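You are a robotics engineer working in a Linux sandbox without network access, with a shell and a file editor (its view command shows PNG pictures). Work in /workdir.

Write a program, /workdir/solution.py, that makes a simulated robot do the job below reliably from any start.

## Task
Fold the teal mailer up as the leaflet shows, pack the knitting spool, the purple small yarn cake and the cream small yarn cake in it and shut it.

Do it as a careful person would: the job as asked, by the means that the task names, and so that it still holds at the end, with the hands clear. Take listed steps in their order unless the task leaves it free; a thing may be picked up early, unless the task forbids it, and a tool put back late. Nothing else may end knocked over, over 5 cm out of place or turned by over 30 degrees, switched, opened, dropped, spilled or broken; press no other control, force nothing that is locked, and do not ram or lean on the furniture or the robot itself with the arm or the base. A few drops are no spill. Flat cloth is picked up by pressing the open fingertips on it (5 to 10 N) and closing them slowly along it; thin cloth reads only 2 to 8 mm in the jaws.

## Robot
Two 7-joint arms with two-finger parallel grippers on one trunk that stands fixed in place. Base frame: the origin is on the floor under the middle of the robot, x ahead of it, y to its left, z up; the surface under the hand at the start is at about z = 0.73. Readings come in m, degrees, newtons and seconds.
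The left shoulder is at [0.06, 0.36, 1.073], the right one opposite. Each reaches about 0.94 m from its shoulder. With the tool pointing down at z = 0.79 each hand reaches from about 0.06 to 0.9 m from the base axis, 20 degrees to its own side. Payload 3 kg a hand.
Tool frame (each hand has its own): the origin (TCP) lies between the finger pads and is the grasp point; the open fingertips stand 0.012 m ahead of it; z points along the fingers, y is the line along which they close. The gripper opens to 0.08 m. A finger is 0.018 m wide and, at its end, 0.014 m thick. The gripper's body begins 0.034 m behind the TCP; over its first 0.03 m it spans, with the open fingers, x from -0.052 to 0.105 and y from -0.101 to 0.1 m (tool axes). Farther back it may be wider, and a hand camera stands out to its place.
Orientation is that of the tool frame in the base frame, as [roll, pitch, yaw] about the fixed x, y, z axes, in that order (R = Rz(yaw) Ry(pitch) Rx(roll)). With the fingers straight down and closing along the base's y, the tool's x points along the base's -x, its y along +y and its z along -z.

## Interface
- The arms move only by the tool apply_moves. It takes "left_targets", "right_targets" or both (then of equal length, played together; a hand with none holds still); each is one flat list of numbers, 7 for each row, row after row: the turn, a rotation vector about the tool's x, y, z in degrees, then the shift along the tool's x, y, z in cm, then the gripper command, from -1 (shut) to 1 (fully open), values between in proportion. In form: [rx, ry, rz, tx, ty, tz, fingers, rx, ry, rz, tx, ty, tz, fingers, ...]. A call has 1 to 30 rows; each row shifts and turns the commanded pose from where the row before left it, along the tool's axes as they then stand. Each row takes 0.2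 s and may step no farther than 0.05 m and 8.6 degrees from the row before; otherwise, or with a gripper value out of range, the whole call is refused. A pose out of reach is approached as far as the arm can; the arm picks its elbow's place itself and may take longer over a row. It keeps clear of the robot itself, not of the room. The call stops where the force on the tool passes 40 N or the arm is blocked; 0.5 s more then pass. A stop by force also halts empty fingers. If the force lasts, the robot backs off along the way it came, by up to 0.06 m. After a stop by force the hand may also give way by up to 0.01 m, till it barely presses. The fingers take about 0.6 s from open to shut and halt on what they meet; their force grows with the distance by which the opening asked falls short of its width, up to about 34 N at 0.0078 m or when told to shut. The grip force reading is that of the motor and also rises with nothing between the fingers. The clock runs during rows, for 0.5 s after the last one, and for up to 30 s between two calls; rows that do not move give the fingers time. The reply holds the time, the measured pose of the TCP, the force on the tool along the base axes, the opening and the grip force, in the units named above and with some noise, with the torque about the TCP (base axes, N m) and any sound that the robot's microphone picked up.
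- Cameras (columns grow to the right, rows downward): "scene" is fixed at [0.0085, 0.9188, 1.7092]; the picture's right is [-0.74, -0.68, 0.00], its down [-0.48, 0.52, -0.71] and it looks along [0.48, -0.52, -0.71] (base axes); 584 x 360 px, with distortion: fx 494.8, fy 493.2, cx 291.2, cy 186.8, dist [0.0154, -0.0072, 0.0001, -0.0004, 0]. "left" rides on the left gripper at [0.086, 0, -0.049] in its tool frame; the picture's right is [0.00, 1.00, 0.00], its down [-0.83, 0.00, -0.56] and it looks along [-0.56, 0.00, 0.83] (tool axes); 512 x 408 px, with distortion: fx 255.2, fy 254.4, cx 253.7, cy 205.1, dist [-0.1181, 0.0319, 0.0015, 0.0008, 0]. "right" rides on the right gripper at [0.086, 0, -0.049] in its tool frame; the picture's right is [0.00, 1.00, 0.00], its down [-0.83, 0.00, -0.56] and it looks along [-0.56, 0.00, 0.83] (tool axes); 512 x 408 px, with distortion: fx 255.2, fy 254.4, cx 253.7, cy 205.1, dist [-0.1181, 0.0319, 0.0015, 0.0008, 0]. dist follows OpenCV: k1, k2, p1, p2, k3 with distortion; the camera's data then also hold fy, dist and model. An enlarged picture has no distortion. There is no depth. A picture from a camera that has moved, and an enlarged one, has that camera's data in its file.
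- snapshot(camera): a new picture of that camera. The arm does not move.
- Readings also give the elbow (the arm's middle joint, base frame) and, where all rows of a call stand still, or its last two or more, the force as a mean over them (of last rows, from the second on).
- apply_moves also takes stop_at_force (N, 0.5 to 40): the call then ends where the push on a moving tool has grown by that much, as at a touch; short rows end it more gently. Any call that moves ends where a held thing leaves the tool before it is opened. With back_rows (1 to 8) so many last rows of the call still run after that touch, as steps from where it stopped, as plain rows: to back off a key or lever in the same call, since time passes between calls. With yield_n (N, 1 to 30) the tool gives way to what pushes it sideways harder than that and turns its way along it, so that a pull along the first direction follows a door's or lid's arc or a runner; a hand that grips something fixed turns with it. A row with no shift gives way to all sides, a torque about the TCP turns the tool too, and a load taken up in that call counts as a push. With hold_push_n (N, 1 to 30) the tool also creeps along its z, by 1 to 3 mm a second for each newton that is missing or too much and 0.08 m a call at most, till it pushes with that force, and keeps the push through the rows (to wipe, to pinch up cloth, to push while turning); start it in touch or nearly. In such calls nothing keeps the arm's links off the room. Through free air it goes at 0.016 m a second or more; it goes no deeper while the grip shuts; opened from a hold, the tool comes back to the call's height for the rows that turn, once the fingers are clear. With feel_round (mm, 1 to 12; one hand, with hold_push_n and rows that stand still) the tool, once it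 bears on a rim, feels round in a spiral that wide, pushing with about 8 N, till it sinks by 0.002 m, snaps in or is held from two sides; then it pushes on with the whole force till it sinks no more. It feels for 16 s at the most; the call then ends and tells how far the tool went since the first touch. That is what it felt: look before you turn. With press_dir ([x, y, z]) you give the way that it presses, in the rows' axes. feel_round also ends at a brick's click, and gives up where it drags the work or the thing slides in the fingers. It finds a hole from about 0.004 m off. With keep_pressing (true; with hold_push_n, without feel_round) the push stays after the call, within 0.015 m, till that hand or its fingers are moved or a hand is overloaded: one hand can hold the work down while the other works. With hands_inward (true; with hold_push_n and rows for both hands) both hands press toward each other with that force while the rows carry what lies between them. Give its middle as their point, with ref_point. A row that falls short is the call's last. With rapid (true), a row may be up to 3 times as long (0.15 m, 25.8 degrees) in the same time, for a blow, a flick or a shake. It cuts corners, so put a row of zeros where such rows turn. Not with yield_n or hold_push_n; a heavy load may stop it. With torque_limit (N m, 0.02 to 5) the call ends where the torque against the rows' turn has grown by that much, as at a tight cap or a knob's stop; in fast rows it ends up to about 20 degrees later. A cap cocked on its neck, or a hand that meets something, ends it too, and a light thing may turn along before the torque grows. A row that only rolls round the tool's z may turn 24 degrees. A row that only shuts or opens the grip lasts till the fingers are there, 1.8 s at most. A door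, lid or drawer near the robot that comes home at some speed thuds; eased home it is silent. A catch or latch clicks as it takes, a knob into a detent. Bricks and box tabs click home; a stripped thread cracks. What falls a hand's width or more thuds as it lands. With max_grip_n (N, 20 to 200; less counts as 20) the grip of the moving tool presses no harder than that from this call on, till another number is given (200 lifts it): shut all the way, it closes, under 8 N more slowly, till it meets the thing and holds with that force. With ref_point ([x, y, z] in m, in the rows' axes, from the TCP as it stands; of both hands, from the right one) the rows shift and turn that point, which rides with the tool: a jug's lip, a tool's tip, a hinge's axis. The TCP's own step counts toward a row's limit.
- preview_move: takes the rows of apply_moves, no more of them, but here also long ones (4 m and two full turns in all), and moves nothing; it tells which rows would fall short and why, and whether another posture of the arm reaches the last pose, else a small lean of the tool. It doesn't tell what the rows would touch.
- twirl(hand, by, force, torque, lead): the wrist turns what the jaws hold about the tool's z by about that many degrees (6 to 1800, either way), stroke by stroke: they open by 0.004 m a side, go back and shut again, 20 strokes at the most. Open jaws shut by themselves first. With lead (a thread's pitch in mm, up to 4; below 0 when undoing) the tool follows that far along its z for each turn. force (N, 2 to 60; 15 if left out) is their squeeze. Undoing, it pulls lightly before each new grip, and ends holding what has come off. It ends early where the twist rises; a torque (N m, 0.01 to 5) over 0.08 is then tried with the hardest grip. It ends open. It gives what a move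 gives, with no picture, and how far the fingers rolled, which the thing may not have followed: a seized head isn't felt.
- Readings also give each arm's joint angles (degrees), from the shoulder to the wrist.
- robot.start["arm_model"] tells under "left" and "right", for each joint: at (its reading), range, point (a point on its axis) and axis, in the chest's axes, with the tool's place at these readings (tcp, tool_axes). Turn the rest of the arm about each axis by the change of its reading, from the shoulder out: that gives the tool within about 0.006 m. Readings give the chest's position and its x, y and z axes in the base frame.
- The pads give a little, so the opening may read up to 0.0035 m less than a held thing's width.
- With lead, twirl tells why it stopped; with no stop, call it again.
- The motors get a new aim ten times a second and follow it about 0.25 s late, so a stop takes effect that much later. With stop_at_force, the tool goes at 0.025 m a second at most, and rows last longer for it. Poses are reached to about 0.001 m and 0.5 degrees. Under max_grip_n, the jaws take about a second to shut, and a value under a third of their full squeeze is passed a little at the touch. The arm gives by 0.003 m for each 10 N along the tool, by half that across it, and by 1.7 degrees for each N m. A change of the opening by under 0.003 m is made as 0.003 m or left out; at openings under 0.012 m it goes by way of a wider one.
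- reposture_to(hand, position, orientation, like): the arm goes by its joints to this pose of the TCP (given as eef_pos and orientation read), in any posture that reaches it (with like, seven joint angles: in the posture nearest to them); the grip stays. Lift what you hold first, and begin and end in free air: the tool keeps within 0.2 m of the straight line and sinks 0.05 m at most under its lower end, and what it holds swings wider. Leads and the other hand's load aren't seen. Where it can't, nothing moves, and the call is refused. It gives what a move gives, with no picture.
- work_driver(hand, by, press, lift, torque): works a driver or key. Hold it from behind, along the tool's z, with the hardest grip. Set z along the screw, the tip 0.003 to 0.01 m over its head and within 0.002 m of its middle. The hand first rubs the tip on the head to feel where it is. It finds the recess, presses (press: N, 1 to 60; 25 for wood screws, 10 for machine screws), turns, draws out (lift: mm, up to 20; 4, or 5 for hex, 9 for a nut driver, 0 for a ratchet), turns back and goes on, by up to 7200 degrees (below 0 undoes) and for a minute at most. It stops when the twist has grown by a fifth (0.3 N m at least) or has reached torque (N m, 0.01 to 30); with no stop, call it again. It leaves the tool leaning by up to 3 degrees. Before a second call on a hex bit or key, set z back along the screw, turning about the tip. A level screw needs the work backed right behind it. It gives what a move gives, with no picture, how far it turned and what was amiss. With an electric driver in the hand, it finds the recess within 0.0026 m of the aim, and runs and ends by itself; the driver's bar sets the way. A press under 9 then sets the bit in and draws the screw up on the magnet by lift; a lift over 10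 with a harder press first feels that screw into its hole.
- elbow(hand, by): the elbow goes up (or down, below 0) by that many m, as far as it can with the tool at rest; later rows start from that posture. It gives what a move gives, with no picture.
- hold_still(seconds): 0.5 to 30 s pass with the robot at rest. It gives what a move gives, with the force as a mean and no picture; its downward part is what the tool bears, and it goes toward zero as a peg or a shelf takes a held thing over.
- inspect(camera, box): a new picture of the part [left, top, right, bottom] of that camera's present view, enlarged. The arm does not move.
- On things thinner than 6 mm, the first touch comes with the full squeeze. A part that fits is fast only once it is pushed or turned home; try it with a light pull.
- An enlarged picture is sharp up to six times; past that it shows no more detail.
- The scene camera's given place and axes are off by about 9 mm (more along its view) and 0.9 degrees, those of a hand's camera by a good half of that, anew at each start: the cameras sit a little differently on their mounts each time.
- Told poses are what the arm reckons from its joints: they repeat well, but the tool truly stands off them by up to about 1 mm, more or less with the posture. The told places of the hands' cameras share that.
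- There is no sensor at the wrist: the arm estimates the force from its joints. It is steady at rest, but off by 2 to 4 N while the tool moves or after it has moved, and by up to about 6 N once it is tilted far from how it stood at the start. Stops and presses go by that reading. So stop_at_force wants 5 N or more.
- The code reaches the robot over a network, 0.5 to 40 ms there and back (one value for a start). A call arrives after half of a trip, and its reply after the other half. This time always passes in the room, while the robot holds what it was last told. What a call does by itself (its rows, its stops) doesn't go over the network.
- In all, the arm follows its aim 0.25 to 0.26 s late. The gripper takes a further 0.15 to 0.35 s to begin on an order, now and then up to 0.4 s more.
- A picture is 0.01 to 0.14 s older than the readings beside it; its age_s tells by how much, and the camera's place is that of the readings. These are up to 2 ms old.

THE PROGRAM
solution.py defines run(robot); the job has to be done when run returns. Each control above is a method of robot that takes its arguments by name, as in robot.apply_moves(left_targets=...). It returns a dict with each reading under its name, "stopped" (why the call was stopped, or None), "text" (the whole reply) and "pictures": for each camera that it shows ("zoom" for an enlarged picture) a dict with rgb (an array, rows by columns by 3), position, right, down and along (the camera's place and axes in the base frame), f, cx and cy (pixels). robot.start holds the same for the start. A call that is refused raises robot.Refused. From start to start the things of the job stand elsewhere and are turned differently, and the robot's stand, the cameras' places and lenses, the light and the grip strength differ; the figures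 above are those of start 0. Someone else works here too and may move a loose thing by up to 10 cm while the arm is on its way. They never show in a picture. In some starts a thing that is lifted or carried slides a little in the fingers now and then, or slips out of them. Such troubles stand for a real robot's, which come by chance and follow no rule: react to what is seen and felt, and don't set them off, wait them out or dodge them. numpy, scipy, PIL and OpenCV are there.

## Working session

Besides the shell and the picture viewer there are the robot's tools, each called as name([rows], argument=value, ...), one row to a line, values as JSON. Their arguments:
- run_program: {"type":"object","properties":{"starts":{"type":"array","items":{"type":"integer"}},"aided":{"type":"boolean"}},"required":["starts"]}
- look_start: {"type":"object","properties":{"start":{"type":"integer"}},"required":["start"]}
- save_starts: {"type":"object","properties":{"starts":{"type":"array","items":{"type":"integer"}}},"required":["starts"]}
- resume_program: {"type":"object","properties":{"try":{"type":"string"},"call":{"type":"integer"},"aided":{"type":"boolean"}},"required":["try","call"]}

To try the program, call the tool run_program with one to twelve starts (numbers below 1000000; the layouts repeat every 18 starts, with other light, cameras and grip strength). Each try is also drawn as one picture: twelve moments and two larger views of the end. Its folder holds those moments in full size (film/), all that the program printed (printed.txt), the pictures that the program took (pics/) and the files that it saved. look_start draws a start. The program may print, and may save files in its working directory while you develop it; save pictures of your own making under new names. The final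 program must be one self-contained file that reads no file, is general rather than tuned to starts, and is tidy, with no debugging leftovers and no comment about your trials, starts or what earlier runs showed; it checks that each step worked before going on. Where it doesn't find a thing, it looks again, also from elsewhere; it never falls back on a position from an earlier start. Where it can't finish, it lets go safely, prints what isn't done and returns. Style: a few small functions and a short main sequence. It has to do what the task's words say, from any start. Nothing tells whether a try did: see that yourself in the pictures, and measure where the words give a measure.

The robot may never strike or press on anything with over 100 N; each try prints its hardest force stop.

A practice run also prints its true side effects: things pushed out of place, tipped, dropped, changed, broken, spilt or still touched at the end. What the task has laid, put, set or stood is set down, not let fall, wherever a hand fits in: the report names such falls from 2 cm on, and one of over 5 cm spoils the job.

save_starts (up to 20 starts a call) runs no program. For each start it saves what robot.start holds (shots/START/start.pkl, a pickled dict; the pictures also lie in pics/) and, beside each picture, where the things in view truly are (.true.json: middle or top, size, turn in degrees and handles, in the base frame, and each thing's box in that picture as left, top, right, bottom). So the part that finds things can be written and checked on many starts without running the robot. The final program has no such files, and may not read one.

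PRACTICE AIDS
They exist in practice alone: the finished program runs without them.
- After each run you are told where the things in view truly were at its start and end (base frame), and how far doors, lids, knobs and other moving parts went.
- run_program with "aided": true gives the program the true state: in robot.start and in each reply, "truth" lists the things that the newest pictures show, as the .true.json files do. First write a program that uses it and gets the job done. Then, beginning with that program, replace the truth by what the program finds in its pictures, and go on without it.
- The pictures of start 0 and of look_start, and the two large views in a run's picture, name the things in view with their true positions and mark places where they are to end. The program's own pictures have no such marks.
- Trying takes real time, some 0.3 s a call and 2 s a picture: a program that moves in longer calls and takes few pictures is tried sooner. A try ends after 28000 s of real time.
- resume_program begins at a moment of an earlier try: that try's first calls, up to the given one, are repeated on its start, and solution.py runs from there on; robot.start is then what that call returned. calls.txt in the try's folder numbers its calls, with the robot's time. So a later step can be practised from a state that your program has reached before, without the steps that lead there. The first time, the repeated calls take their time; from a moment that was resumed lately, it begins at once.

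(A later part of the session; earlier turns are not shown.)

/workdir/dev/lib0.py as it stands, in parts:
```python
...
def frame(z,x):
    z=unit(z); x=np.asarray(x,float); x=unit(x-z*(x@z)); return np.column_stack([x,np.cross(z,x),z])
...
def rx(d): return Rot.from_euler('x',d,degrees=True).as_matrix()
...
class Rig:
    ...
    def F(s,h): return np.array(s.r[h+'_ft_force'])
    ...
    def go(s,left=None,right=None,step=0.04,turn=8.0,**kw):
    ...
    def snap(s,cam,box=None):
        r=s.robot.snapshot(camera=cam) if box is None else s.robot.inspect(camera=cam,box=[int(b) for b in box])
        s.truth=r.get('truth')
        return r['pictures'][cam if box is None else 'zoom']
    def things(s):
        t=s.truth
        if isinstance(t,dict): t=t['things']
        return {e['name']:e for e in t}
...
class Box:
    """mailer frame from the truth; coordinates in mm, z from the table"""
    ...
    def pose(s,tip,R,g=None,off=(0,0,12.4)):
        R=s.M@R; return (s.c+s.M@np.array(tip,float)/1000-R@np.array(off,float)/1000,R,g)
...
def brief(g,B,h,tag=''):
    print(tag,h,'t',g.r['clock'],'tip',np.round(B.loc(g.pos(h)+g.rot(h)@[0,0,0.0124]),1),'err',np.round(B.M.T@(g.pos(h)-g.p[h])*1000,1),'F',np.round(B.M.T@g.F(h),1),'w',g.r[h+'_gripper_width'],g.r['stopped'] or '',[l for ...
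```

run_program(starts=[0], aided=true)

```text
start 0: the program ran to its end; ended at 84 s after 47 calls; force stops 0; side effects: kit box is still touched; picture: runs/012_start0/film.png
truly, at the start (base frame, m): teal mailer middle [0.548, 0.198, 0.731], turned -66.0 degrees; knitting spool middle [0.736, -0.217, 0.751], turned 124.0 degrees; teal mailer inside top [0.552, 0.2, 0.733], turned -66.0 degrees; small yarn cake middle [0.661, -0.253, 0.753], turned -56.0 degrees; small yarn cake middle [0.604, -0.321, 0.753], turned -16.0 degrees; wooden tray middle [0.668, -0.263, 0.737], turned 124.0 degrees; teal mailer back wall middle [0.625, 0.233, 0.731], turned to -0.0 degrees (shut 90.0, open 0.0); teal mailer lid middle [0.7, 0.266, 0.731], turned to -0.0 degrees (shut 90.0, open 0.0); teal mailer left back ear middle [0.577, 0.337, 0.731], turned to 0.0 degrees (shut 90.0, open 0.0); teal mailer left lid wing middle [0.66, 0.36, 0.731], turned to 0.0 degrees (shut 90.0, open 0.0); teal mailer left outer wall middle [0.499, 0.309, 0.731], turned to -0.0 degrees (shut 90.0, open 0.0); teal mailer right back ear middle [0.67, 0.127, 0.731], turned to 0.0 degrees (shut 90.0, open 0.0); teal mailer right lid wing middle [0.743, 0.173, 0.731], turned to 0.0 degrees (shut 90.0, open 0.0); teal mailer left wall top middle [0.486, 0.337, 0.731], turned to 0.0 degrees (shut 90.0, open 0.0); teal mailer tuck flap middle [0.772, 0.298, 0.731], turned to -0.0 degrees (shut 90.0, open 0.0); teal mailer right outer wall middle [0.597, 0.088, 0.731], turned to -0.0 degrees (shut 90.0, open 0.0)
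truly, at the end (base frame, m): teal mailer middle [0.549, 0.199, 0.731], turned -66.0 degrees; knitting spool middle [0.736, -0.217, 0.751], turned 124.0 degrees; teal mailer inside top [0.552, 0.2, 0.733], turned -66.0 degrees; teal mailer right wall top middle [0.61, 0.06, 0.732], turned to 7.3 degrees (shut 90.0, open 0.0); teal mailer right outer wall middle [0.597, 0.088, 0.731], turned to -0.0 degrees (shut 90.0, open 0.0); teal mailer right inner wall middle [0.622, 0.032, 0.735], turned to -1.5 degrees (shut 90.0, open 0.0); teal mailer front wall middle [0.472, 0.165, 0.732], turned to 0.0 degrees (shut 90.0, open 0.0); teal mailer back wall middle [0.626, 0.233, 0.731], turned to 0.0 degrees (shut 90.0, open 0.0); teal mailer right front ear middle [0.519, 0.06, 0.732], turned to 0.0 degrees (shut 90.0, open 0.0); teal mailer right back ear middle [0.671, 0.127, 0.732], turned to 0.0 degrees (shut 90.0, open 0.0); teal mailer left outer wall middle [0.5, 0.309, 0.732], turned to 0.0 degrees (shut 90.0, open 0.0); teal mailer left front ear middle [0.427, 0.27, 0.732], turned to 0.0 degrees (shut 90.0, open 0.0); teal mailer left back ear middle [0.578, 0.337, 0.732], turned to 0.0 degrees (shut 90.0, open 0.0); teal mailer left wall top middle [0.487, 0.338, 0.732], turned to -0.0 degrees (shut 90.0, open 0.0); teal mailer left inner wall middle [0.475, 0.365, 0.732], turned to -0.0 degrees (shut 90.0, open 0.0); teal mailer lid middle [0.701, 0.266, 0.731], turned to -0.0 degrees (shut 90.0, open 0.0)
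truly, parts that move: teal mailer back wall turns from 90 (shut) to 0 (open) degrees: -0 at the start, -0 to -0 on the way, 0 at the end; teal mailer lid turns from 90 (shut) to 0 (open) degrees: -0 at the start, -0 to -0 on the way, -0 at the end; teal mailer left back ear turns from 90 (shut) to 0 (open) degrees: 0 at the start, 0 to 0 on the way, 0 at the end; teal mailer left lid wing turns from 90 (shut) to 0 (open) degrees: 0 at the start, 0 to 0 on the way, 0 at the end; teal mailer left outer wall turns from 90 (shut) to 0 (open) degrees: -0 at the start, -0 to -0 on the way, 0 at the end; teal mailer right back ear turns from 90 (shut) to 0 (open) degrees: 0 at the start, 0 to 0 on the way, 0 at the end; teal mailer right lid wing turns from 90 (shut) to 0 (open) degrees: 0 at the start, 0 to 0 on the way, 0 at the end; teal mailer left wall top turns from 90 (shut) to 0 (open) degrees: 0 at the start, 0 to 0 on the way, -0 at the end
inner wall': -1.6} T [-0.134  -0.0058  0.24  ]
60 right t 26.8 tip [140.9   0.3  17.7] err [-0.3  0.4 -0.4] F [ 1.3  2.1 -0.6] w 0.0  []
   >> back at 35 [0.548, 0.199, 0.731] 0 {'wall top': 8.5, 'outer wall': 0.1, 'inner wall': -1.6} T [-0.067  -0.0029  0.32  ]
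75 right t 28.9 tip [116.3  -0.2  35.3] err [ 0.3 -0.1 -0.5] F [ 1.9  1.3 -1. ] w 0.0  []
   >> 75 [0.548, 0.199, 0.731] 0 {'outer wall': 0.1, 'wall top': 8.5, 'inner wall': -1.6} T [0.0965 0.0445 0.31  ]
75 right t 31.3 tip [141.    0.5  17.5] err [-0.2  0.6 -0.6] F [ 2.2  0.8 -0.7] w 0.0  []
   >> back at 35 [0.548, 0.199, 0.731] 0 {'wall top': 8.5, 'outer wall': 0.1, 'inner wall': -1.6} T [-0.1189 -0.0455  0.29  ]
90 right t 34.0 tip [104.4   0.6  36.5] err [ 0.   0.6 -0.8] F [ 1.8  1.2 -1.2] w 0.0  []
   >> 90 [0.548, 0.199, 0.731] 0 {'outer wall': 0.1, 'wall top': 8.5, 'inner wall': -1.6} T [ 0.0354 -0.0925  0.35  ]
90 right t 37.0 tip [141.    0.6  17.9] err [-0.1  0.6 -0.2] F [ 1.4  1.4 -0.7] w 0.0  []
   >> back at 35 [0.548, 0.199, 0.731] 0 {'wall top': 8.5, 'outer wall': 0.1, 'inner wall': -1.6} T [-0.0357 -0.1045  0.14  ]
110 right t 40.6 tip [88.9  0.5 34.1] err [-0.1  0.5 -0.5] F [ 2.1  1.3 -1.1] w 0.0  []
   >> 110 [0.548, 0.199, 0.731] 0 {'outer wall': 0.1, 'wall top': 8.5, 'inner wall': -1.6} T [0.0031 0.0315 0.13  ]
110 right t 44.3 tip [140.8   0.2  17.7] err [-0.4  0.2 -0.4] F [ 0.3  1.  -0.5] w 0.0  []
   >> back at 35 [0.548, 0.199, 0.731] 0 {'wall top': 8.5, 'outer wall': 0.1, 'inner wall': -1.6} T [ 0.069  -0.0418  0.3   ]
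130 right t 48.7 tip [75.3  0.1 25.8] err [-0.1  0.1 -1. ] F [1.8 0.6 0. ] w 0.0  []
   >> 130 [0.548, 0.199, 0.731] 0 {'outer wall': 0.1, 'wall top': 8.5, 'inner wall': -1.6} T [ 0.1043 -0.1342  0.19  ]
130 right t 53.2 tip [140.6   0.6  17. ] err [-0.6  0.6 -1.1] F [ 1.6  1.9 -0.8] w 0.0  []
   >> back at 35 [0.548, 0.199, 0.731] 0 {'wall top': 8.5, 'outer wall': 0.1, 'inner wall': -1.6} T [ 0.0049 -0.1117  0.35  ]
150 right t 58.4 tip [66.8  1.1 15.9] err [1.3 1.  1.2] F [ 4.  -0.1  4.5] w 0.0  []
   >> 150 [0.548, 0.199, 0.731] 0 {'outer wall': -0.0, 'wall top': 1.8, 'inner wall': -2.0} T [ 0.0366 -0.5311  0.23  ]
150 right t 63.7 tip [141.3   0.   16.9] err [ 0.1 -0.  -1.3] F [ 1.5  1.3 -0.3] w 0.0  []
   >> back at 35 [0.548, 0.199, 0.731] 0 {'wall top': 7.3, 'outer wall': -0.0, 'inner wall': -1.5} T [-0.0876 -0.1471  0.34  ]
   >> 20 s later [0.549, 0.199, 0.731] 0 {'wall top': 7.3, 'outer wall': -0.0, 'inner wall': -1.5} T [-0.0876 -0.1471  0.34  ]
```

```bash
cd /workdir; cut -c1-200 runs/012_start0/printed.txt | head -60
```

```text
[ -2.01     0.     -14.6192]
 left t 6.5 tip [-12.   -0.2   5.4] err [ 0.5 -0.2  7.7] F [-3.6 -4.4 19.6] w 0.0399  []
 right t 7.6 tip [225.9  -0.4   0.3] err [ 0.6 -0.4  0.3] F [0.7 0.3 0.6] w 0.0  []
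208.0 right t 9.3 tip [221.2  -0.2   0. ] err [-0.1 -0.2  0. ] F [-1.8  0.4  1.6] w 0.0  []
207.0 right t 10.0 tip [221.6   0.1  -0.1] err [ 1.3  0.1 -0.1] F [ 0.  -1.2  2. ] w 0.0  []
206.0 right t 10.7 tip [221.1   0.4   0. ] err [1.8 0.4 0. ] F [2.3 0.4 2. ] w 0.0  []
205.0 right t 11.4 tip [220.8   0.3   0.1] err [2.5 0.3 0.1] F [4.9 0.3 2.2] w 0.0  []
204.0 right t 12.2 tip [220.7   0.3   0.1] err [3.4 0.3 0.1] F [6.6 1.1 2.1] w 0.0  []
10 right t 13.7 tip [218.8   0.6  17.1] err [ 3.6  0.5 -0.7] F [7.1 1.3 1. ] w 0.0  []
   >> 10 [0.548, 0.198, 0.731] 0 {'inner wall': 5.0, 'wall top': 5.4, 'outer wall': 4.2} T [ 0.1433  0.1003 -0.23  ]
20 right t 15.2 tip [212.4   0.4  34.4] err [ 3.5  0.4 -0.1] F [5.7 1.2 0.4] w 0.0  []
   >> 20 [0.548, 0.198, 0.731] 0 {'inner wall': 11.8, 'wall top': 12.3, 'outer wall': 7.2} T [-0.0577  0.0915  0.08  ]
30 right t 16.8 tip [201.1   0.6  49. ] err [ 2.4  0.6 -0.4] F [3.8 2.8 1.5] w 0.0  []
   >> 30 [0.548, 0.199, 0.731] 0 {'inner wall': 14.7, 'wall top': 23.4, 'outer wall': 10.0} T [ 0.0018 -0.1432 -0.05  ]
40 right t 18.4 tip [185.1   0.4  61.2] err [-0.2  0.4 -0.4] F [ 1.1  2.2 -0.5] w 0.0  []
   >> 40 [0.548, 0.199, 0.731] 0 {'inner wall': -1.6, 'wall top': 8.5, 'outer wall': 0.1} T [-0.318  -0.0989  0.14  ]
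50 right t 19.9 tip [170.    0.3  70. ] err [ 0.4  0.3 -0.5] F [ 2.1  0.7 -0.5] w 0.0  []
   >> 50 [0.548, 0.199, 0.731] 0 {'inner wall': -1.6, 'wall top': 8.5, 'outer wall': 0.1} T [-0.0181  0.1066  0.04  ]
 right t 23.9 tip [133.9   0.3  26.9] err [ 0.1  0.3 -1. ] F [0.9 0.3 0.1] w 0.0  []
   >> in [0.548, 0.199, 0.731] 0 {'wall top': 8.5, 'outer wall': 0.1, 'inner wall': -1.6} T [-0.0441 -0.2213  0.33  ]
60 right t 25.0 tip [127.2   0.1  30.9] err [ 0.3  0.2 -0.4] F [ 2.4  2.  -0.9] w 0.0  []
   >> 60 [0.548, 0.199, 0.731] 0 {'outer wall': 0.1, 'wall top': 8.5, 'inner wall': -1.6} T [-0.134  -0.0058  0.24  ]
60 right t 26.8 tip [140.9   0.3  17.7] err [-0.3  0.4 -0.4] F [ 1.3  2.1 -0.6] w 0.0  []
   >> back at 35 [0.548, 0.199, 0.731] 0 {'wall top': 8.5, 'outer wall': 0.1, 'inner wall': -1.6} T [-0.067  -0.0029  0.32  ]
75 right t 28.9 tip [116.3  -0.2  35.3] err [ 0.3 -0.1 -0.5] F [ 1.9  1.3 -1. ] w 0.0  []
   >> 75 [0.548, 0.199, 0.731] 0 {'outer wall': 0.1, 'wall top': 8.5, 'inner wall': -1.6} T [0.0965 0.0445 0.31  ]
75 right t 31.3 tip [141.    0.5  17.5] err [-0.2  0.6 -0.6] F [ 2.2  0.8 -0.7] w 0.0  []
   >> back at 35 [0.548, 0.199, 0.731] 0 {'wall top': 8.5, 'outer wall': 0.1, 'inner wall': -1.6} T [-0.1189 -0.0455  0.29  ]
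90 right t 34.0 tip [104.4   0.6  36.5] err [ 0.   0.6 -0.8] F [ 1.8  1.2 -1.2] w 0.0  []
   >> 90 [0.548, 0.199, 0.731] 0 {'outer wall': 0.1, 'wall top': 8.5, 'inner wall': -1.6} T [ 0.0354 -0.0925  0.35  ]
90 right t 37.0 tip [141.    0.6  17.9] err [-0.1  0.6 -0.2] F [ 1.4  1.4 -0.7] w 0.0  []
   >> back at 35 [0.548, 0.199, 0.731] 0 {'wall top': 8.5, 'outer wall': 0.1, 'inner wall': -1.6} T [-0.0357 -0.1045  0.14  ]
110 right t 40.6 tip [88.9  0.5 34.1] err [-0.1  0.5 -0.5] F [ 2.1  1.3 -1.1] w 0.0  []
   >> 110 [0.548, 0.199, 0.731] 0 {'outer wall': 0.1, 'wall top': 8.5, 'inner wall': -1.6} T [0.0031 0.0315 0.13  ]
110 right t 44.3 tip [140.8   0.2  17.7] err [-0.4  0.2 -0.4] F [ 0.3  1.  -0.5] w 0.0  []
   >> back at 35 [0.548, 0.199, 0.731] 0 {'wall top': 8.5, 'outer wall': 0.1, 'inner wall': -1.6} T [ 0.069  -0.0418  0.3   ]
130 right t 48.7 tip [75.3  0.1 25.8] err [-0.1  0.1 -1. ] F [1.8 0.6 0. ] w 0.0  []
   >> 130 [0.548, 0.199, 0.731] 0 {'outer wall': 0.1, 'wall top': 8.5, 'inner wall': -1.6} T [ 0.1043 -0.1342  0.19  ]
130 right t 53.2 tip [140.6   0.6  17. ] err [-0.6  0.6 -1.1] F [ 1.6  1.9 -0.8] w 0.0  []
   >> back at 35 [0.548, 0.199, 0.731] 0 {'wall top': 8.5, 'outer wall': 0.1, 'inner wall': -1.6} T [ 0.0049 -0.1117  0.35  ]
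150 right t 58.4 tip [66.8  1.1 15.9] err [1.3 1.  1.2] F [ 4.  -0.1  4.5] w 0.0  []
   >> 150 [0.548, 0.199, 0.731] 0 {'outer wall': -0.0, 'wall top': 1.8, 'inner wall': -2.0} T [ 0.0366 -0.5311  0.23  ]
150 right t 63.7 tip [141.3   0.   16.9] err [ 0.1 -0.  -1.3] F [ 1.5  1.3 -0.3] w 0.0  []
   >> back at 35 [0.548, 0.199, 0.731] 0 {'wall top': 7.3, 'outer wall': -0.0, 'inner wall': -1.5} T [-0.0876 -0.1471  0.34  ]
   >> 20 s later [0.549, 0.199, 0.731] 0 {'wall top': 7.3, 'outer wall': -0.0, 'inner wall': -1.5} T [-0.0876 -0.1471  0.34  ]
```

```bash
cd /workdir; cat > dev/e6.py <<'EOF'
def run(robot):
    g=Rig(robot); B=Box(g)
    RL=rx(-40)@frame([0,0,-1],[0,-1,0]); o=(-8,0,12.4)
    R0=frame([0,0,-1],[0,1,0]); off=(9,0,11.1); U=22
    g.go(left=B.pose([-22,-5,60],RL,1,o),right=B.pose([U,-135,120],R0,1,off))
    g.go(left=B.pose([-22,-5,6],RL,1,o),right=B.pose([U,-125,8],R0,1,off)); brief(g,B,'left')
    g.go(left=B.pose([-22,-6,-4],RL,1,o),step=0.003); brief(g,B,'left')
    g.go(right=B.pose([U,-117,0.8],R0,1,off),step=0.003); brief(g,B,'right')
    F0=B.M.T@g.F('right')
    for v in np.arange(-112,-100,1.0):
        g.go(right=B.pose([U,v,0.8],R0,None,off),step=0.002); brief(g,B,'right',v)
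        if (B.M.T@g.F('right')-F0)[1]<-8: break
    brief(g,B,'left')
    r=-v-56.5
    def arc(a,r,lean): return B.pose([U,-56.5-r*np.cos(np.radians(a)),1.0+r*np.sin(np.radians(a))],rx(lean)@R0,None,off)
    def look(tag):
        g.snap('right');T=g.things()
        if 'teal mailer front wall' not in T: g.snap('left');T=g.things()
        print('   >>',tag,T['teal mailer']['centre'],T['teal mailer']['tilt'],{k[12:]:e['now'] for k,e in T.items() if 'now' in e and 'front w' in k},np.round(B.M.T@g.F('right'),1),np.round(B.M.T@g.F('left'),1))
        return T['teal mailer front wall']['now']
    for A in (8,16,24,32,40):
        g.go(right=[arc(a,r-max(0,a-20)*0.15,min(45,max(0,a-2)*2.2)) for a in (A-6,A-4,A-2,A)],step=0.003)
        if look(A)<2 and A>8: return
    g.go(right=[arc(40+k*2,r-3-k*1.0,45) for k in range(1,6)],step=0.003); look('in')
    for A in (60,75,90,105,120,135):
        g.go(right=[arc(a,42,45) for a in range(50,A+1,5)],step=0.005); look(A)
        g.go(right=[arc(a,42,45) for a in range(A,29,-5)],step=0.005); look('released')
    robot.hold_still(seconds=20); look('20 s later')
EOF
cat dev/lib0.py dev/e6.py > solution.py
```

```text
(no output)
```

run_program(starts=[13], aided=true)

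```text
start 13: the program ran to its end; ended at 18 s after 16 calls; force stops 0; side effects: kit box is still touched; picture: runs/013_start13/film.png
truly, at the start (base frame, m): teal mailer middle [0.647, 0.132, 0.731], turned 0.0 degrees; knitting spool middle [0.514, -0.228, 0.751], turned -104.0 degrees; teal mailer inside top [0.647, 0.136, 0.733], turned 0.0 degrees; small yarn cake middle [0.591, -0.259, 0.753], turned 76.0 degrees; small yarn cake middle [0.679, -0.257, 0.753], turned 116.0 degrees; teal mailer left outer wall middle [0.526, 0.132, 0.731], turned to -0.0 degrees (shut 90.0, open 0.0); teal mailer left back ear middle [0.532, 0.215, 0.731], turned to 0.0 degrees (shut 90.0, open 0.0); teal mailer left wall top middle [0.495, 0.132, 0.731], turned to 0.0 degrees (shut 90.0, open 0.0); teal mailer left inner wall middle [0.465, 0.132, 0.731], turned to 0.0 degrees (shut 90.0, open 0.0); wooden tray middle [0.594, -0.248, 0.737], turned -104.0 degrees; teal mailer back wall middle [0.647, 0.216, 0.731], turned to -0.0 degrees (shut 90.0, open 0.0); teal mailer left front ear middle [0.532, 0.05, 0.731], turned to -0.0 degrees (shut 90.0, open 0.0); teal mailer left lid wing middle [0.545, 0.3, 0.731], turned to 0.0 degrees (shut 90.0, open 0.0); teal mailer front wall middle [0.647, 0.049, 0.731], turned to 0.0 degrees (shut 90.0, open 0.0); teal mailer lid middle [0.647, 0.299, 0.731], turned to -0.0 degrees (shut 90.0, open 0.0); teal mailer right back ear middle [0.762, 0.215, 0.731], turned to 0.0 degrees (shut 90.0, open 0.0)
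truly, at the end (base frame, m): teal mailer middle [0.648, 0.134, 0.731], turned 0.0 degrees; knitting spool middle [0.514, -0.228, 0.751], turned -104.0 degrees; teal mailer inside top [0.648, 0.138, 0.733], turned 0.0 degrees; small yarn cake middle [0.591, -0.259, 0.753], turned 76.0 degrees; small yarn cake middle [0.679, -0.257, 0.753], turned 116.0 degrees; teal mailer front wall middle [0.649, 0.05, 0.732], turned to 1.1 degrees (shut 90.0, open 0.0); teal mailer back wall middle [0.648, 0.218, 0.732], turned to 0.0 degrees (shut 90.0, open 0.0); teal mailer left outer wall middle [0.527, 0.133, 0.732], turned to 0.0 degrees (shut 90.0, open 0.0); teal mailer right front ear middle [0.763, 0.052, 0.732], turned to 0.0 degrees (shut 90.0, open 0.0); teal mailer left front ear middle [0.534, 0.051, 0.732], turned to 0.0 degrees (shut 90.0, open 0.0); teal mailer left back ear middle [0.533, 0.216, 0.732], turned to 0.0 degrees (shut 90.0, open 0.0); teal mailer left wall top middle [0.496, 0.133, 0.732], turned to -0.0 degrees (shut 90.0, open 0.0); teal mailer right outer wall middle [0.769, 0.135, 0.732], turned to 0.0 degrees (shut 90.0, open 0.0); teal mailer right back ear middle [0.762, 0.217, 0.732], turned to 0.0 degrees (shut 90.0, open 0.0); teal mailer left inner wall middle [0.466, 0.133, 0.732], turned to -0.0 degrees (shut 90.0, open 0.0); teal mailer lid middle [0.647, 0.3, 0.732], turned to 0.0 degrees (shut 90.0, open 0.0)
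truly, parts that move: teal mailer left outer wall turns from 90 (shut) to 0 (open) degrees: -0 at the start, -0 to -0 on the way, 0 at the end; teal mailer left back ear turns from 90 (shut) to 0 (open) degrees: 0 at the start, 0 to 0 on the way, 0 at the end; teal mailer left wall top turns from 90 (shut) to 0 (open) degrees: 0 at the start, 0 to 0 on the way, -0 at the end; teal mailer left inner wall turns from 90 (shut) to 0 (open) degrees: 0 at the start, 0 to 0 on the way, -0 at the end; teal mailer back wall turns from 90 (shut) to 0 (open) degrees: -0 at the start, -0 to -0 on the way, 0 at the end; teal mailer left front ear turns from 90 (shut) to 0 (open) degrees: -0 at the start, -0 to -0 on the way, 0 at the end; teal mailer left lid wing turns from 90 (shut) to 0 (open) degrees: 0 at the start, 0 to 0 on the way, 0 at the end; teal mailer front wall turns from 90 (shut) to 0 (open) degrees: 0 at the start, 0 to 1.1 on the way, 1.1 at the end
 left t 5.7 tip [-22.1 -11.5  11. ] err [ 0.  -0.3 -0.1] F [-0.9 -1.2 -0.7] w 0.08  []
 left t 7.0 tip [-21.3 -11.5   8.2] err [0.7 0.7 7.1] F [-6.4  2.  18.8] w 0.08  []
 right t 8.4 tip [  22.  -126.9    0.7] err [ 0.  -0.9  1.2] F [-2.1  0.4  2.1] w 0.08  []
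-112.0 right t 9.5 tip [  22.1 -121.6    0.1] err [ 0.1 -0.6  0.6] F [-0.2  0.1  0.3] w 0.08  []
-111.0 right t 10.2 tip [  22.6 -120.6    0.4] err [ 0.5 -0.6  0.9] F [-1.8 -0.1  1.2] w 0.08  []
-110.0 right t 11.0 tip [  21.8 -120.2    0.5] err [-0.2 -1.2  1. ] F [-1.8 -0.9  0.8] w 0.08  []
-109.0 right t 11.7 tip [  22.1 -120.1    0.3] err [ 0.1 -2.1  0.8] F [-2.5 -3.6  2. ] w 0.08  []
-108.0 right t 12.4 tip [  22.4 -120.1    0.3] err [ 0.4 -3.   0.8] F [-1.8 -3.4  0.3] w 0.08  []
-107.0 right t 13.2 tip [  22.8 -119.5    0.3] err [ 0.8 -3.4  0.8] F [-0.8 -6.2  1.8] w 0.08  []
-106.0 right t 13.9 tip [  22.9 -119.4    0.2] err [ 0.9 -4.3  0.7] F [-1.9 -7.3  2.4] w 0.08  []
-105.0 right t 14.6 tip [  23.  -119.3    0.2] err [ 1.  -5.2  0.7] F [-1.5 -8.7  2.5] w 0.08  []
 left t 14.6 tip [-20.6 -10.9   8.3] err [1.4 1.3 7.2] F [-3.1  2.6 17.6] w 0.08  []
   >> 8 [0.648, 0.134, 0.731] 0 {'front wall': 1.1} [-0.8 -1.5  0.5] [-2.5  3.7 17.6]
   >> 16 [0.648, 0.134, 0.731] 0 {'front wall': 1.1} [-2.4  2.2  0. ] [-2.2  4.2 16.9]
```

```bash
cd /workdir; cut -c1-200 runs/013_start13/printed.txt | head -16
```

```text
 left t 5.7 tip [-22.1 -11.5  11. ] err [ 0.  -0.3 -0.1] F [-0.9 -1.2 -0.7] w 0.08  []
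 left t 7.0 tip [-21.3 -11.5   8.2] err [0.7 0.7 7.1] F [-6.4  2.  18.8] w 0.08  []
 right t 8.4 tip [  22.  -126.9    0.7] err [ 0.  -0.9  1.2] F [-2.1  0.4  2.1] w 0.08  []
-112.0 right t 9.5 tip [  22.1 -121.6    0.1] err [ 0.1 -0.6  0.6] F [-0.2  0.1  0.3] w 0.08  []
-111.0 right t 10.2 tip [  22.6 -120.6    0.4] err [ 0.5 -0.6  0.9] F [-1.8 -0.1  1.2] w 0.08  []
-110.0 right t 11.0 tip [  21.8 -120.2    0.5] err [-0.2 -1.2  1. ] F [-1.8 -0.9  0.8] w 0.08  []
-109.0 right t 11.7 tip [  22.1 -120.1    0.3] err [ 0.1 -2.1  0.8] F [-2.5 -3.6  2. ] w 0.08  []
-108.0 right t 12.4 tip [  22.4 -120.1    0.3] err [ 0.4 -3.   0.8] F [-1.8 -3.4  0.3] w 0.08  []
-107.0 right t 13.2 tip [  22.8 -119.5    0.3] err [ 0.8 -3.4  0.8] F [-0.8 -6.2  1.8] w 0.08  []
-106.0 right t 13.9 tip [  22.9 -119.4    0.2] err [ 0.9 -4.3  0.7] F [-1.9 -7.3  2.4] w 0.08  []
-105.0 right t 14.6 tip [  23.  -119.3    0.2] err [ 1.  -5.2  0.7] F [-1.5 -8.7  2.5] w 0.08  []
 left t 14.6 tip [-20.6 -10.9   8.3] err [1.4 1.3 7.2] F [-3.1  2.6 17.6] w 0.08  []
   >> 8 [0.648, 0.134, 0.731] 0 {'front wall': 1.1} [-0.8 -1.5  0.5] [-2.5  3.7 17.6]
   >> 16 [0.648, 0.134, 0.731] 0 {'front wall': 1.1} [-2.4  2.2  0. ] [-2.2  4.2 16.9]
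```

```bash
cd /workdir && ls . dev runs v && cat dev/lib0.py && cat dev/e6.py
```

```text
.:
dev
pics
runs
shots
solution.py
start0
v

dev:
e1.py
e2.py
e3.py
e4.py
e5.py
e6.py
geo.py
lib0.py
rect.py

runs:
002_start0
003_start0
004_start0
005_start0
006_start0
007_start0
008_start0
009_start0
010_start0
011_start0
012_start0
013_start13

v:
a.png
blank.png
grip.png
s0.png
scenes0.png
scenes1.png
import numpy as np, pickle, time
import cv2
from scipy.spatial.transform import Rotation as Rot
np.set_printoptions(precision=4, suppress=True, linewidth=200)
def unit(v):
    v=np.asarray(v,float); return v/np.linalg.norm(v)
def frame(z,x):
    z=unit(z); x=np.asarray(x,float); x=unit(x-z*(x@z)); return np.column_stack([x,np.cross(z,x),z])
def rz(d): return Rot.from_euler('z',d,degrees=True).as_matrix()
def ry(d): return Rot.from_euler('y',d,degrees=True).as_matrix()
def rx(d): return Rot.from_euler('x',d,degrees=True).as_matrix()
DOWN=frame([0,0,-1],[-1,0,0])
class Rig:
    def __init__(s,robot):
        s.robot=robot; s.r=robot.start; s.truth=robot.start.get('truth')
        s.p={};s.R={};s.g={}
        for h in('left','right'):
            s.sync(h); s.g[h]=s.r[h+'_gripper_width']/0.04-1
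            s.g[h]=float(np.clip(s.g[h],-1,1))
    def pos(s,h): return np.array(s.r[h+'_eef_pos'])
    def rot(s,h): return Rot.from_euler('xyz',s.r[h+'_orientation'],degrees=True).as_matrix()
    def F(s,h): return np.array(s.r[h+'_ft_force'])
    def sync(s,h): s.p[h]=s.pos(h); s.R[h]=s.rot(h)
    def rows(s,h,ways,counts):
        out=[];p,R,g=s.p[h],s.R[h],s.g[h]
        for (p1,R1,g1),n in zip(ways,counts):
            w=Rot.from_matrix(R.T@R1).as_rotvec()/n; d=(p1-p)/n
            for i in range(n):
                out.append(list(np.degrees(w))+list(100*R.T@d)+[g1]); R=R@Rot.from_rotvec(w).as_matrix()
            p,g=p1,g1
        s.p[h],s.R[h],s.g[h]=p,R,g
        return out
    def fill(s,h,ways):
        if isinstance(ways,tuple): ways=[ways]
        out=[];p,R,g=s.p[h],s.R[h],s.g[h]
        for w in ways:
            w=tuple(w)+(None,)*(3-len(w))
            p=p if w[0] is None else np.array(w[0],float); R=R if w[1] is None else w[1]; g=g if w[2] is None else w[2]
            out.append((p,R,g))
        return out
    def go(s,left=None,right=None,step=0.04,turn=8.0,**kw):
        W={h:s.fill(h,w) for h,w in(('left',left),('right',right)) if w is not None}
        n=max(len(w) for w in W.values())
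        for h in W: W[h]+= [W[h][-1]]*(n-len(W[h]))
        counts=np.ones(n,int)
        for h,w in W.items():
            p,R=s.p[h],s.R[h]
            for i,(p1,R1,g) in enumerate(w):
                a=np.degrees(Rot.from_matrix(R.T@R1).magnitude())
                counts[i]=max(counts[i],int(np.ceil(np.linalg.norm(p1-p)/step-1e-6)),int(np.ceil(a/turn-1e-6)));p,R=p1,R1
        rows={h:s.rows(h,W[h],counts) for h in W}
        N=counts.sum()
        for k in range(0,N,30):
            s.r=s.robot.apply_moves(**{h+'_targets':[float(x) for r in rows[h][k:k+30] for x in r] for h in W},**kw)
            if s.r['stopped']:
                for h in W: s.sync(h)
                break
        return s.r['stopped']
    def show(s,tag=''):
        print(tag,'t',s.r['clock'],'stopped',s.r['stopped'],[k+':'+str(s.r[k]) for k in s.r if 'sound' in k or 'heard' in k])
        for h in('left','right'):
            print('   ',h,s.pos(h),'err mm',np.round(1000*(s.pos(h)-s.p[h]),1),'deg',np.round(np.degrees(Rot.from_matrix(s.rot(h)@s.R[h].T).as_rotvec()),1),'F',s.F(h),'w',s.r[h+'_gripper_width'],s.r[h+'_grasp_force'],s.r[h+'_joint angles'])
    def snap(s,cam,box=None):
        r=s.robot.snapshot(camera=cam) if box is None else s.robot.inspect(camera=cam,box=[int(b) for b in box])
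        s.truth=r.get('truth')
        return r['pictures'][cam if box is None else 'zoom']
    def things(s):
        t=s.truth
        if isinstance(t,dict): t=t['things']
        return {e['name']:e for e in t}
    def angles(s):
        T=s.things(); m=T.get('teal mailer',{})
        print('   TRUTH',m.get('centre'),m.get('yaw'),m.get('tilt'),{k[12:]:e['now'] for k,e in T.items() if 'now' in e})
def project(pic,P):
    P=np.atleast_2d(P)-pic['position']
    x=P@pic['right'];y=P@pic['down'];z=P@pic['along'];x=x/z;y=y/z
    if pic.get('dist') is not None:
        k1,k2,p1,p2,k3=pic['dist'];r2=x*x+y*y;q=1+k1*r2+k2*r2*r2+k3*r2**3
        x,y=x*q+2*p1*x*y+p2*(r2+2*x*x),y*q+p1*(r2+2*y*y)+2*p2*x*y
    return np.column_stack([pic['f']*x+pic['cx'],pic.get('fy',pic['f'])*y+pic['cy']])
class Box:
    """mailer frame from the truth; coordinates in mm, z from the table"""
    def __init__(s,g):
        T=g.things(); m=T['teal mailer']; s.c=np.array(m['centre']); s.c[2]=0.73; s.yaw=m['yaw']
        P=[e for n,e in T.items() if n in('teal mailer lid','teal mailer tuck flap','teal mailer back wall')]
        if P:
            d=sum(np.array(e['pivot'])-s.c for e in P); a=np.degrees(np.arctan2(d[1],d[0]))-90
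            if abs((a-s.yaw+180)%360-180)<0.7: s.yaw=a
        s.M=rz(s.yaw)
    def pose(s,tip,R,g=None,off=(0,0,12.4)):
        R=s.M@R; return (s.c+s.M@np.array(tip,float)/1000-R@np.array(off,float)/1000,R,g)
    def loc(s,p): return s.M.T@(p-s.c)*1000
def brief(g,B,h,tag=''):
    print(tag,h,'t',g.r['clock'],'tip',np.round(B.loc(g.pos(h)+g.rot(h)@[0,0,0.0124]),1),'err',np.round(B.M.T@(g.pos(h)-g.p[h])*1000,1),'F',np.round(B.M.T@g.F(h),1),'w',g.r[h+'_gripper_width'],g.r['stopped'] or '',[l for l in g.r['text'].split('\n') if ':' not in l or 'sound' in l or 'hear' in l or 'micro' in l])
def run(robot):
    g=Rig(robot); B=Box(g)
    RL=rx(-40)@frame([0,0,-1],[0,-1,0]); o=(-8,0,12.4)
    R0=frame([0,0,-1],[0,1,0]); off=(9,0,11.1); U=22
    g.go(left=B.pose([-22,-5,60],RL,1,o),right=B.pose([U,-135,120],R0,1,off))
    g.go(left=B.pose([-22,-5,6],RL,1,o),right=B.pose([U,-125,8],R0,1,off)); brief(g,B,'left')
    g.go(left=B.pose([-22,-6,-4],RL,1,o),step=0.003); brief(g,B,'left')
    g.go(right=B.pose([U,-117,0.8],R0,1,off),step=0.003); brief(g,B,'right')
    F0=B.M.T@g.F('right')
    for v in np.arange(-112,-100,1.0):
        g.go(right=B.pose([U,v,0.8],R0,None,off),step=0.002); brief(g,B,'right',v)
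        if (B.M.T@g.F('right')-F0)[1]<-8: break
    brief(g,B,'left')
    r=-v-56.5
    def arc(a,r,lean): return B.pose([U,-56.5-r*np.cos(np.radians(a)),1.0+r*np.sin(np.radians(a))],rx(lean)@R0,None,off)
    def look(tag):
        g.snap('right');T=g.things()
        if 'teal mailer front wall' not in T: g.snap('left');T=g.things()
        print('   >>',tag,T['teal mailer']['centre'],T['teal mailer']['tilt'],{k[12:]:e['now'] for k,e in T.items() if 'now' in e and 'front w' in k},np.round(B.M.T@g.F('right'),1),np.round(B.M.T@g.F('left'),1))
        return T['teal mailer front wall']['now']
    for A in (8,16,24,32,40):
        g.go(right=[arc(a,r-max(0,a-20)*0.15,min(45,max(0,a-2)*2.2)) for a in (A-6,A-4,A-2,A)],step=0.003)
        if look(A)<2 and A>8: return
    g.go(right=[arc(40+k*2,r-3-k*1.0,45) for k in range(1,6)],step=0.003); look('in')
    for A in (60,75,90,105,120,135):
        g.go(right=[arc(a,42,45) for a in range(50,A+1,5)],step=0.005); look(A)
        g.go(right=[arc(a,42,45) for a in range(A,29,-5)],step=0.005); look('released')
    robot.hold_still(seconds=20); look('20 s later')
```

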